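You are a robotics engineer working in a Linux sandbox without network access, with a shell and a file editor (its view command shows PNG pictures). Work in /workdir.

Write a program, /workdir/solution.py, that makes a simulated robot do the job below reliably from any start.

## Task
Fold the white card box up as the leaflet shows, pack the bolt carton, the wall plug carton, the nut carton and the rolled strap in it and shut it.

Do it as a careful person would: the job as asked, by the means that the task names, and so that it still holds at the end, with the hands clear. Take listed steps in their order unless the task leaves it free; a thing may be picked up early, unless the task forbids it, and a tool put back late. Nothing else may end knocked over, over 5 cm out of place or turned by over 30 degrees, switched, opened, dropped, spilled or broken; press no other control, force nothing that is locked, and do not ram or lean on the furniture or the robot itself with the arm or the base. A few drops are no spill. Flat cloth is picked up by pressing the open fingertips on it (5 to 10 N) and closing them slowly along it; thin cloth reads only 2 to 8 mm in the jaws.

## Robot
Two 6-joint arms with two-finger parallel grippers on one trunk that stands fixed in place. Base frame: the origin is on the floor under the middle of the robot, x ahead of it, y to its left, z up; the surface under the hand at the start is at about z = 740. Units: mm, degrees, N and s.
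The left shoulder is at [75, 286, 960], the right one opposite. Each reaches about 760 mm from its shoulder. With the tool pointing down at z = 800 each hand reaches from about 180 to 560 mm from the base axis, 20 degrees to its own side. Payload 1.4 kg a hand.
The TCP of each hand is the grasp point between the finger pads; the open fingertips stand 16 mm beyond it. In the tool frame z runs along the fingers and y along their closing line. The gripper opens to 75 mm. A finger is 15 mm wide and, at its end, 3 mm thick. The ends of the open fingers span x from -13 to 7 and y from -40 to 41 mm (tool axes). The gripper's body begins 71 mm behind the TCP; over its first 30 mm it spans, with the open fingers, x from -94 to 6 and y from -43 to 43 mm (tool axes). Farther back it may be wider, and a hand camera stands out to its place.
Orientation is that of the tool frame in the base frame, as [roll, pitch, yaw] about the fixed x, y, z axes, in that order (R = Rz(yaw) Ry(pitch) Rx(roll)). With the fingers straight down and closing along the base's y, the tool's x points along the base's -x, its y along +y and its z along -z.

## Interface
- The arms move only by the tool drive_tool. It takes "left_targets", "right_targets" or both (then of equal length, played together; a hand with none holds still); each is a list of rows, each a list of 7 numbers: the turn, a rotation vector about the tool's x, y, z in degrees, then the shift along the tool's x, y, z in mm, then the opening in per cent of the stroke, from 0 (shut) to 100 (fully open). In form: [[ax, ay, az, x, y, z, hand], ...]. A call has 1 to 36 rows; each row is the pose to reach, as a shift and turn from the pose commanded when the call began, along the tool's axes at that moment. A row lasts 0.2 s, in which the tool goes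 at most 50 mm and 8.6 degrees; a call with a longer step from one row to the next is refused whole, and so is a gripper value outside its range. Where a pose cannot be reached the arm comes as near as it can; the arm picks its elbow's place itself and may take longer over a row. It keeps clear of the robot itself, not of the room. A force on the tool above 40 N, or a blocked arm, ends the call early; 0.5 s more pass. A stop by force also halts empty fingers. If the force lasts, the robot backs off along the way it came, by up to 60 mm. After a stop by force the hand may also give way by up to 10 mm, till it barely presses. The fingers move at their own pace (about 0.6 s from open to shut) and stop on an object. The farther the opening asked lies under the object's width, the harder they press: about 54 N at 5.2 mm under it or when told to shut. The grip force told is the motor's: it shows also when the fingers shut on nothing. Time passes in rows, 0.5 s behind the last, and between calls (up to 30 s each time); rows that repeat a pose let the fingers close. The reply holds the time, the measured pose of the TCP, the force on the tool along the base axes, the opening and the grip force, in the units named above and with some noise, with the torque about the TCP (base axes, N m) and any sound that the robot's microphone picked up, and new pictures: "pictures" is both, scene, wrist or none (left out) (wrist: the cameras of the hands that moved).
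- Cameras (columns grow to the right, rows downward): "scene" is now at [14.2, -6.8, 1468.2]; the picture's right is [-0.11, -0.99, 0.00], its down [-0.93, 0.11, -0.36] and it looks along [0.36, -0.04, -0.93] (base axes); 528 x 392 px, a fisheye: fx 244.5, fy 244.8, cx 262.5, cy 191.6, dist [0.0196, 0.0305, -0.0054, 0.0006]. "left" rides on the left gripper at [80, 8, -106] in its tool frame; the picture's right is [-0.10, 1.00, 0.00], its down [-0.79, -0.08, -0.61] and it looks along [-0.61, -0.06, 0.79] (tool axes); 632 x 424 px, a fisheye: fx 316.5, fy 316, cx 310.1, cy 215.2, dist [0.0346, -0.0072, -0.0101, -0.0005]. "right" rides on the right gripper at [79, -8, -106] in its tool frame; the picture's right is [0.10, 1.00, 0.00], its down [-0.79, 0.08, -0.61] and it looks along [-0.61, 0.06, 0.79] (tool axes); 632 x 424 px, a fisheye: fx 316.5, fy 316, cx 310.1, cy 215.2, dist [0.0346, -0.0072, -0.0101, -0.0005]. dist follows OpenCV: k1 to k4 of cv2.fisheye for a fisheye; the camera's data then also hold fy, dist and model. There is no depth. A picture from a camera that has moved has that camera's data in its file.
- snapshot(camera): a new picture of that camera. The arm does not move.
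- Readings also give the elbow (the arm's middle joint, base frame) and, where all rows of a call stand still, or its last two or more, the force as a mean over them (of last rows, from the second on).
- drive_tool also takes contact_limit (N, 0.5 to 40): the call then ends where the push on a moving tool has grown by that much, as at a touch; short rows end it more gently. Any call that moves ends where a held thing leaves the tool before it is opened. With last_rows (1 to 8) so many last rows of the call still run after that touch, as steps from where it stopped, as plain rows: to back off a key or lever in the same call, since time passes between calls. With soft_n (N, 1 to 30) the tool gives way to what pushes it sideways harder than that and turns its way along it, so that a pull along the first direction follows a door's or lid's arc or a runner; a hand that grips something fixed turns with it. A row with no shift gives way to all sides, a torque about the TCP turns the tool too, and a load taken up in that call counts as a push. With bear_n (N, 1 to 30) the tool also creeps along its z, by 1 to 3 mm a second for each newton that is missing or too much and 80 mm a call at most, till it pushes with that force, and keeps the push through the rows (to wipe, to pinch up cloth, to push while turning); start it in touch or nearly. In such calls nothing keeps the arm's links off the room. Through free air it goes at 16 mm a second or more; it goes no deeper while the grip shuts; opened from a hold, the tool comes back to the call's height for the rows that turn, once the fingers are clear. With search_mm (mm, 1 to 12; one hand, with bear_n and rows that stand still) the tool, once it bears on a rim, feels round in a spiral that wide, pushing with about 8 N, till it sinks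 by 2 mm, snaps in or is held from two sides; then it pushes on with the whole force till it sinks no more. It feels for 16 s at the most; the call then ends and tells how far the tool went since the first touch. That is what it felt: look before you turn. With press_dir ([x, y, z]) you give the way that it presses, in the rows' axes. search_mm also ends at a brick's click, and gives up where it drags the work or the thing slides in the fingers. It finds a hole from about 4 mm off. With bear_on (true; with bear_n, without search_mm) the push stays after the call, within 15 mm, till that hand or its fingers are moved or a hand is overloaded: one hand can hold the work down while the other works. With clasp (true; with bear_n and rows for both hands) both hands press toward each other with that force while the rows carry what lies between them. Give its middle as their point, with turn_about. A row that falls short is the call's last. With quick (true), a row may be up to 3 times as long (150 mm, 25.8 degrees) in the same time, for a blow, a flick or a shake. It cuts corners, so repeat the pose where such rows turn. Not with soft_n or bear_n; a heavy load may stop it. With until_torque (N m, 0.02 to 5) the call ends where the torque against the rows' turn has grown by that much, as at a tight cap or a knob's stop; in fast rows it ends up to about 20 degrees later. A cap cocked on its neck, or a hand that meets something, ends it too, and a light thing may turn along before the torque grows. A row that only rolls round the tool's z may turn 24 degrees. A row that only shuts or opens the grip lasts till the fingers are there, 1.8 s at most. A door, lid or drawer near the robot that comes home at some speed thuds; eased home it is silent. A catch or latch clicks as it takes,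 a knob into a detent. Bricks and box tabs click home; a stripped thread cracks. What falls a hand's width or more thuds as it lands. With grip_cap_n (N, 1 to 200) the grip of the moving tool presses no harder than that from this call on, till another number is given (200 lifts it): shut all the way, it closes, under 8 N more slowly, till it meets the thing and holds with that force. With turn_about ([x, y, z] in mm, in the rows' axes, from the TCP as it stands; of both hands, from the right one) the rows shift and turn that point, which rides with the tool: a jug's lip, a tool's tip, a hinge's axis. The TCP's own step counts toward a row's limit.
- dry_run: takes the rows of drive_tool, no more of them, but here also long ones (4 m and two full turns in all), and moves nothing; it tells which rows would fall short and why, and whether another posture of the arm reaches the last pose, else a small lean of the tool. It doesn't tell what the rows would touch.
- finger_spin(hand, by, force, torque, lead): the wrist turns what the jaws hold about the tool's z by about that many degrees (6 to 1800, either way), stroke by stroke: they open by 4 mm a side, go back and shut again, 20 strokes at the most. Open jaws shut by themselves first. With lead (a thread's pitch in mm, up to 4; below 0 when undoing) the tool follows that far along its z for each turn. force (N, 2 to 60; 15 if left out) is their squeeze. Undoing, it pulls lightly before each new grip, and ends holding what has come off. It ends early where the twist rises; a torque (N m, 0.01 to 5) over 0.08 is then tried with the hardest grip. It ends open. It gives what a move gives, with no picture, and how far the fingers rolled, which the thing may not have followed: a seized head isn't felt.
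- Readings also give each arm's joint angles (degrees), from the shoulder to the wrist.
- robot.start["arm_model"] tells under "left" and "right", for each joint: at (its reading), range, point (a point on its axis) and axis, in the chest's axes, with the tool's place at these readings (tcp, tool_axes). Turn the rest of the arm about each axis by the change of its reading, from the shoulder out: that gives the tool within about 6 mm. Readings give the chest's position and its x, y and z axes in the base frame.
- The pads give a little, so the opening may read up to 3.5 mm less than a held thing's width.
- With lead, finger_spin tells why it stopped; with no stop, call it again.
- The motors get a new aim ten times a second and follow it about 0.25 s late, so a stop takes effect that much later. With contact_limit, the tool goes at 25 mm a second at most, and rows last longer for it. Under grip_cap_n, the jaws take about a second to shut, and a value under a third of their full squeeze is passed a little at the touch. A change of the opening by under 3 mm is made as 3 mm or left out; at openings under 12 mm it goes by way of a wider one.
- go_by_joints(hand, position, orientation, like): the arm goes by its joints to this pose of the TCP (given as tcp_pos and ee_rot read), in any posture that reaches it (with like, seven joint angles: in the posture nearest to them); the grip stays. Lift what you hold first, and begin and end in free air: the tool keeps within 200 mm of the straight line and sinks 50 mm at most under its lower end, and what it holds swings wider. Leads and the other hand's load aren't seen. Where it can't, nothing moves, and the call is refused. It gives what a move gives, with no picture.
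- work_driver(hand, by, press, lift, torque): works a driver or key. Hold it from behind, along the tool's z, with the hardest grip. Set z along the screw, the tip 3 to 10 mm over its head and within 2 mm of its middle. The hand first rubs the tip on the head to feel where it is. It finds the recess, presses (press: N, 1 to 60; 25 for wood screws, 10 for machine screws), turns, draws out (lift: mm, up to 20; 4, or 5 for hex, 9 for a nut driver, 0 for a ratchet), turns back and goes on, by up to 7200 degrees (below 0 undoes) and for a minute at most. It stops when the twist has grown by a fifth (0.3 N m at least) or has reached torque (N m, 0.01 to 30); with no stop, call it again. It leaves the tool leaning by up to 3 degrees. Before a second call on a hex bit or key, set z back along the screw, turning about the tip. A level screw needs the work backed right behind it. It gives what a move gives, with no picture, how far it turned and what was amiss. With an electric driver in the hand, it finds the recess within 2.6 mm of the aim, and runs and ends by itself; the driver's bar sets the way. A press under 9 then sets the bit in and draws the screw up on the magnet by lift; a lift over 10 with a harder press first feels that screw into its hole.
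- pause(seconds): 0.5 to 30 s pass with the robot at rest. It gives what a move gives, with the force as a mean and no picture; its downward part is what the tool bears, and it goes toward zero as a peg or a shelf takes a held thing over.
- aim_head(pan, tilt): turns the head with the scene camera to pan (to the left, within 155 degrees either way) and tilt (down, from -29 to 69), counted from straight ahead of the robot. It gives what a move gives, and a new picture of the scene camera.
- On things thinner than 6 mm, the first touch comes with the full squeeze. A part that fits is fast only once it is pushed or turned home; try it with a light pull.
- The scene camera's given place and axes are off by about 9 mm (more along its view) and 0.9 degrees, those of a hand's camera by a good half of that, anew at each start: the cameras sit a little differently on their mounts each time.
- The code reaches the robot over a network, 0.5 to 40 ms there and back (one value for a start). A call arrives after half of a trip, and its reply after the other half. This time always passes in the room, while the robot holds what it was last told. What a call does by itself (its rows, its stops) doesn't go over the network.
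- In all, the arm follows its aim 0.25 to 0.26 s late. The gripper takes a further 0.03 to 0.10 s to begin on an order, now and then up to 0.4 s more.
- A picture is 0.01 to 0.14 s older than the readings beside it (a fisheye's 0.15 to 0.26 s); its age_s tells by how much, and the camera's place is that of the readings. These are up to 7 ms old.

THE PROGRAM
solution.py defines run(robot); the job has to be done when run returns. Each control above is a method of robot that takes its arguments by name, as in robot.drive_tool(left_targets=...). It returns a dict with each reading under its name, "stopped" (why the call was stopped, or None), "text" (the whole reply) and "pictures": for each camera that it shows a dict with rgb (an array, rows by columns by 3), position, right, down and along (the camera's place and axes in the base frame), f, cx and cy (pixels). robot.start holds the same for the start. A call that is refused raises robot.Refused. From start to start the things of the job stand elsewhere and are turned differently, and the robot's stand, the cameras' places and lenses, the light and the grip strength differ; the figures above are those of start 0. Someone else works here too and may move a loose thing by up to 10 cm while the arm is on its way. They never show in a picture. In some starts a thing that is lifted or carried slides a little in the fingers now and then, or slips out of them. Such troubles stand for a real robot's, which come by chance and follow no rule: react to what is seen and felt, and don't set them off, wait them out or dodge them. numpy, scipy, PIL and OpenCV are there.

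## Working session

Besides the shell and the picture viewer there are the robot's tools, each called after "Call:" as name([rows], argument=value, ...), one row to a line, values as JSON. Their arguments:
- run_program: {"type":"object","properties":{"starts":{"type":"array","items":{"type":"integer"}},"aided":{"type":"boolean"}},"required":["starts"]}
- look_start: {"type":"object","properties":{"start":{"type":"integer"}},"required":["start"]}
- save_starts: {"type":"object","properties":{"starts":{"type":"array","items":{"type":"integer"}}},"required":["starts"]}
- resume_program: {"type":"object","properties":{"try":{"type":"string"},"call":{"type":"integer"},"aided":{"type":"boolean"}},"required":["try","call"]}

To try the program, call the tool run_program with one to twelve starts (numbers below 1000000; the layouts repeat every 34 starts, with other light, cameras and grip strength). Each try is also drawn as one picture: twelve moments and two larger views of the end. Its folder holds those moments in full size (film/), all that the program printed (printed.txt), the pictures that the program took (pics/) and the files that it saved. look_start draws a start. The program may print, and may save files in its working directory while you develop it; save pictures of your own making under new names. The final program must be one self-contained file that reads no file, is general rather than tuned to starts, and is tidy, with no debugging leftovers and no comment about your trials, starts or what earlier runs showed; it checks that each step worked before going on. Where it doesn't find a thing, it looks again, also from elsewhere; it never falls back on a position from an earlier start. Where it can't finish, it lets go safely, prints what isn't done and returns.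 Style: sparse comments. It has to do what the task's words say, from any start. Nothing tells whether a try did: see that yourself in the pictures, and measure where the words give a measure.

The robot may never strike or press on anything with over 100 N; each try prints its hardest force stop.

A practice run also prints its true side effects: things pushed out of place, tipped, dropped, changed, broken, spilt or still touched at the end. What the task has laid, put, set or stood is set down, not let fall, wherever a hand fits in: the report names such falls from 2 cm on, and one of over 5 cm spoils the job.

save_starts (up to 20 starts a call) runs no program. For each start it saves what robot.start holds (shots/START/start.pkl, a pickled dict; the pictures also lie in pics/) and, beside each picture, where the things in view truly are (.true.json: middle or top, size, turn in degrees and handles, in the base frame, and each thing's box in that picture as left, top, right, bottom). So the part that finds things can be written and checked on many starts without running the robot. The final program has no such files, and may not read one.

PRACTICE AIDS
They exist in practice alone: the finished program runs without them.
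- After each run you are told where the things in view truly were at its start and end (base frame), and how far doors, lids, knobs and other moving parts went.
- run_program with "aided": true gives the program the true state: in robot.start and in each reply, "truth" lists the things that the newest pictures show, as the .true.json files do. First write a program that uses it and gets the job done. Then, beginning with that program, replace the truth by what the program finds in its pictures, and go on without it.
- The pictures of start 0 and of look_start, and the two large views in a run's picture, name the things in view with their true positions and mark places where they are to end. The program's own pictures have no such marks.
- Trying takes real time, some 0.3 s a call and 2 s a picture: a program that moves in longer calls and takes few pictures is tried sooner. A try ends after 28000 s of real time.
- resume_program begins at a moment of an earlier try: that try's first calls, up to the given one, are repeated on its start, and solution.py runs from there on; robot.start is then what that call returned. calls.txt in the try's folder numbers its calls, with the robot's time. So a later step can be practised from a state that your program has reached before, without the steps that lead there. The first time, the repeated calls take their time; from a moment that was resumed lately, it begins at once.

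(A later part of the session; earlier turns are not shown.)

View /workdir/pics/both.png

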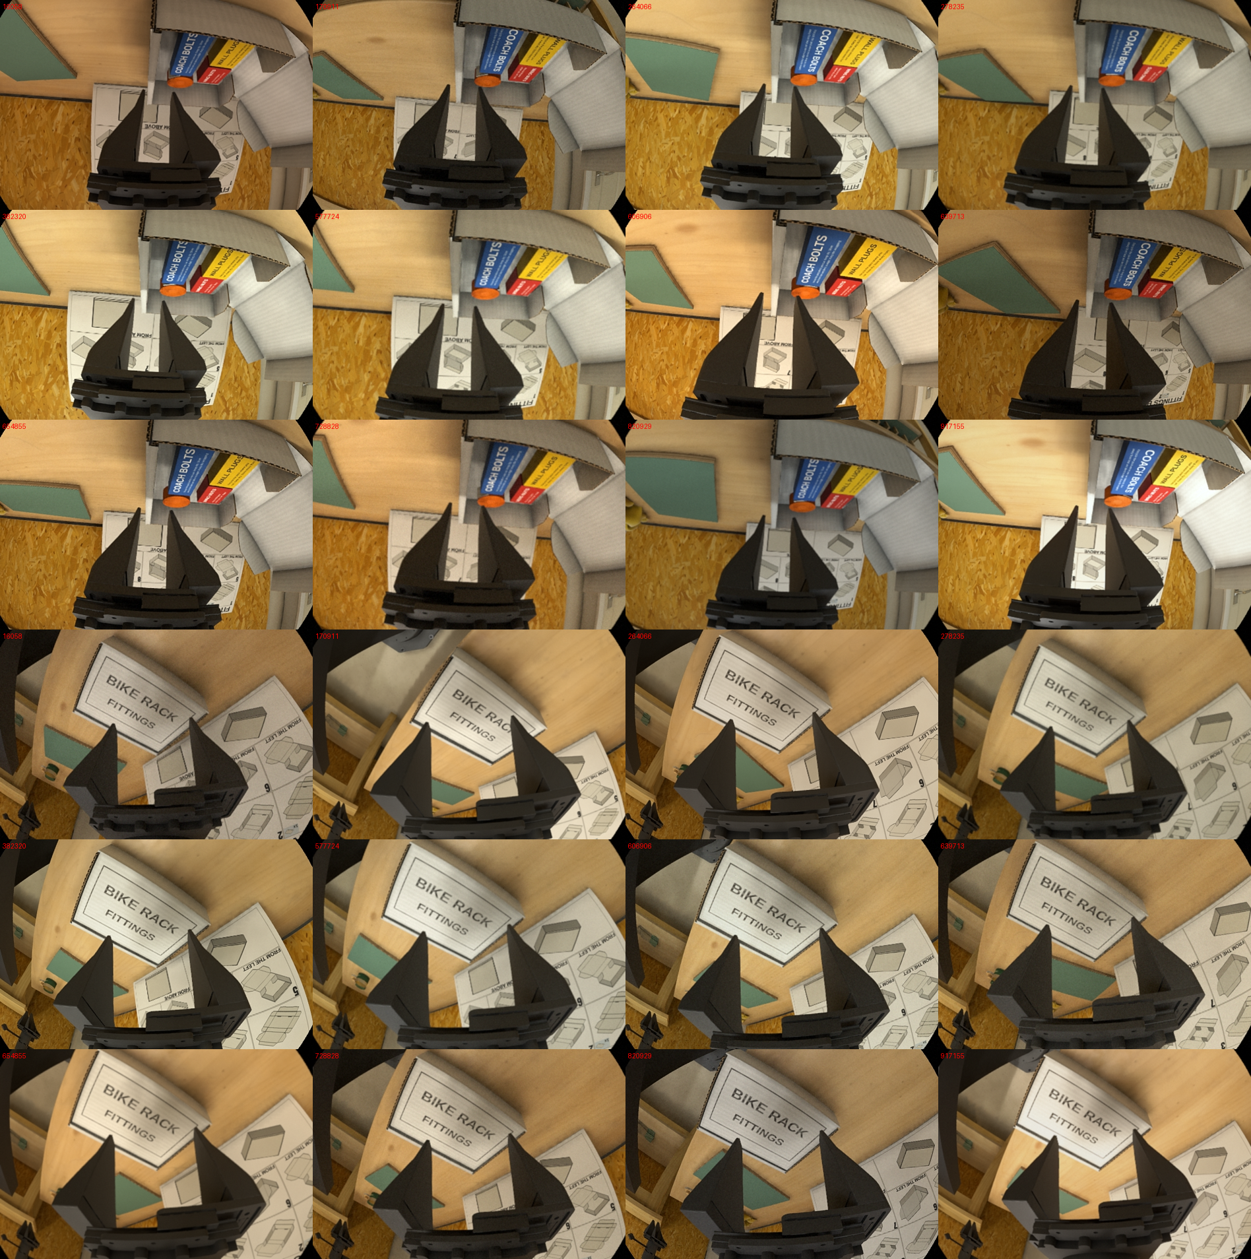

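```bash
cd /workdir && cat dev/ends.py dev/both.py; ls runs/138_start170911 | head; ls runs/138_start170911/pics | head -80; sed -n 1,60p runs/138_start170911/calls.txt | cut -c1-160
```

```text
import sys, glob, os, json
import numpy as np
from PIL import Image, ImageDraw
run = sys.argv[1]
ds = sorted(glob.glob(f'runs/{run}_start*'))
def sheet(pick, name, size):
    W, H = size
    m = Image.new('RGB', (W * 4, H * ((len(ds) + 3) // 4)))
    for k, d in enumerate(ds):
        fs = sorted(glob.glob(d + '/pics/*.png'), key=lambda f: int(os.path.basename(f).split('_')[0]))
        im = pick(fs).resize(size)
        ImageDraw.Draw(im).text((4, 4), d.split('start')[1], fill=(255, 0, 0))
        m.paste(im, (k % 4 * W, k // 4 * H))
    m.save(name)
def packed(fs):
    # the hand camera's picture just before the lid is lowered
    names = [os.path.basename(f).split('_')[1][:-4] for f in fs]
    pairs = [i for i in range(len(fs) - 1) if names[i] == 'right' and names[i + 1] == 'scene']
    return Image.open(fs[pairs[-3]])
def last(fs):
    return Image.open([f for f in fs if f.endswith('left.png')][-1])
sheet(packed, 'pics/packed.png', (474, 318))
sheet(last, 'pics/last.png', (474, 318))
import glob,sys
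from PIL import Image
for s in sys.argv[2:]:
    d=f'runs/{sys.argv[1]}_start{s}'
    rows=[l.split() for l in open(d+'/calls.txt')]
    kinds=''.join({'drive_tool':'.','snapshot':'s','pause':'P','aim_head':'H','go_by_joints':'J'}.get(r[3],'?') for r in rows)
    js=[i for i,k in enumerate(kinds) if k=='J']
    print(d,[(i+1,kinds[max(0,i-14):i+4]) for i in js])
a,b=Image.open('pics/packed.png'),Image.open('pics/last.png')
im=Image.new('RGB',(a.width,a.height*2)); im.paste(a,(0,0)); im.paste(b,(0,a.height)); im.resize((int(a.width*.66),int(a.height*2*.66))).save('pics/both.png')
calls.txt
film
film.png
pics
printed.txt
solution.py
000_left.json
000_left.png
000_right.json
000_right.png
000_scene.json
000_scene.png
004_scene.json
004_scene.png
006_scene.json
006_scene.png
007_scene.json
007_scene.png
010_left.json
010_left.png
011_left.json
011_left.png
013_left.json
013_left.png
014_left.json
014_left.png
018_left.json
018_left.png
019_left.json
019_left.png
021_left.json
021_left.png
022_left.json
022_left.png
027_left.json
027_left.png
034_left.json
034_left.png
035_scene.json
035_scene.png
037_left.json
037_left.png
046_left.json
046_left.png
047_scene.json
047_scene.png
049_left.json
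049_left.png
050_left.json
050_left.png
053_left.json
053_left.png
054_left.json
054_left.png
056_left.json
056_left.png
057_left.json
057_left.png
060_left.json
060_left.png
061_left.json
061_left.png
065_right.json
065_right.png
066_right.json
066_right.png
068_right.json
068_right.png
069_right.json
069_right.png
072_right.json
072_right.png
073_right.json
073_right.png
076_right.json
076_right.png
077_right.json
077_right.png
079_right.json
079_right.png
080_right.json
080_right.png
083_scene.json
083_scene.png
084_scene.json
084_scene.png
1 3.9 s drive_tool
2 6.6 s drive_tool
3 7.7 s aim_head
4 8.7 s pause
5 8.8 s snapshot
6 9.1 s snapshot
7 14.6 s drive_tool
8 14.7 s snapshot
9 14.8 s snapshot
10 19.6 s drive_tool
11 19.6 s snapshot
12 19.6 s snapshot
13 25.2 s drive_tool
14 25.2 s snapshot
15 25.3 s snapshot
16 29.2 s drive_tool
17 29.3 s snapshot
18 29.4 s snapshot
19 31.0 s drive_tool
20 36.5 s drive_tool
21 36.5 s snapshot
22 39.0 s drive_tool
23 40.0 s pause
24 44.0 s drive_tool
25 44.8 s drive_tool
26 46.5 s drive_tool
27 46.6 s snapshot
28 46.6 s snapshot
29 49.3 s drive_tool
30 49.3 s snapshot
31 51.8 s drive_tool
32 52.8 s pause
33 54.9 s drive_tool
34 56.9 s drive_tool
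35 57.6 s drive_tool
36 59.3 s drive_tool
37 59.4 s snapshot
38 59.4 s snapshot
39 64.1 s drive_tool
40 64.1 s snapshot
41 64.2 s snapshot
42 69.8 s drive_tool
43 69.8 s snapshot
44 69.9 s snapshot
45 74.6 s drive_tool
46 74.6 s snapshot
47 74.7 s snapshot
48 81.5 s drive_tool
49 81.5 s snapshot
50 81.6 s snapshot
51 84.7 s drive_tool
52 91.2 s drive_tool
53 91.2 s snapshot
54 91.2 s snapshot
55 94.2 s drive_tool
56 94.3 s snapshot
57 94.3 s snapshot
58 98.5 s drive_tool
59 98.5 s snapshot
60 98.6 s snapshot
```

```bash
cd /workdir && python3 -c "import solution; print(callable(solution.run))" && grep -nE "open\(|pickle|np\.load|imread|imwrite|\.save\(|truth|TODO|debug" solution.py; grep -n "^import\|^from" solution.py; grep -n "print(" solution.py; wc -l solution.py; for d in runs/13[678]_start*; do cmp -s $d/solution.py solution.py || echo differs $d; done; ls -d runs/13[678]_start* | wc -l; cat runs/13[678]_start*/printed.txt | wc -c
```

```text
True
6:import contextlib
7:import itertools
8:import re
10:import numpy as np
11:import cv2
12:from scipy.ndimage import grey_dilation, map_coordinates
13:from scipy.spatial.distance import cdist
14:from scipy.spatial.transform import Rotation as Rot
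2102:            print(f'The {arm.h} arm stays where it is: {trouble}.')
2117:                print(f'Stopped: {trouble}. Not done: ' + ', '.join(what for _, what in steps) + '.')
2119 solution.py
36
0
```

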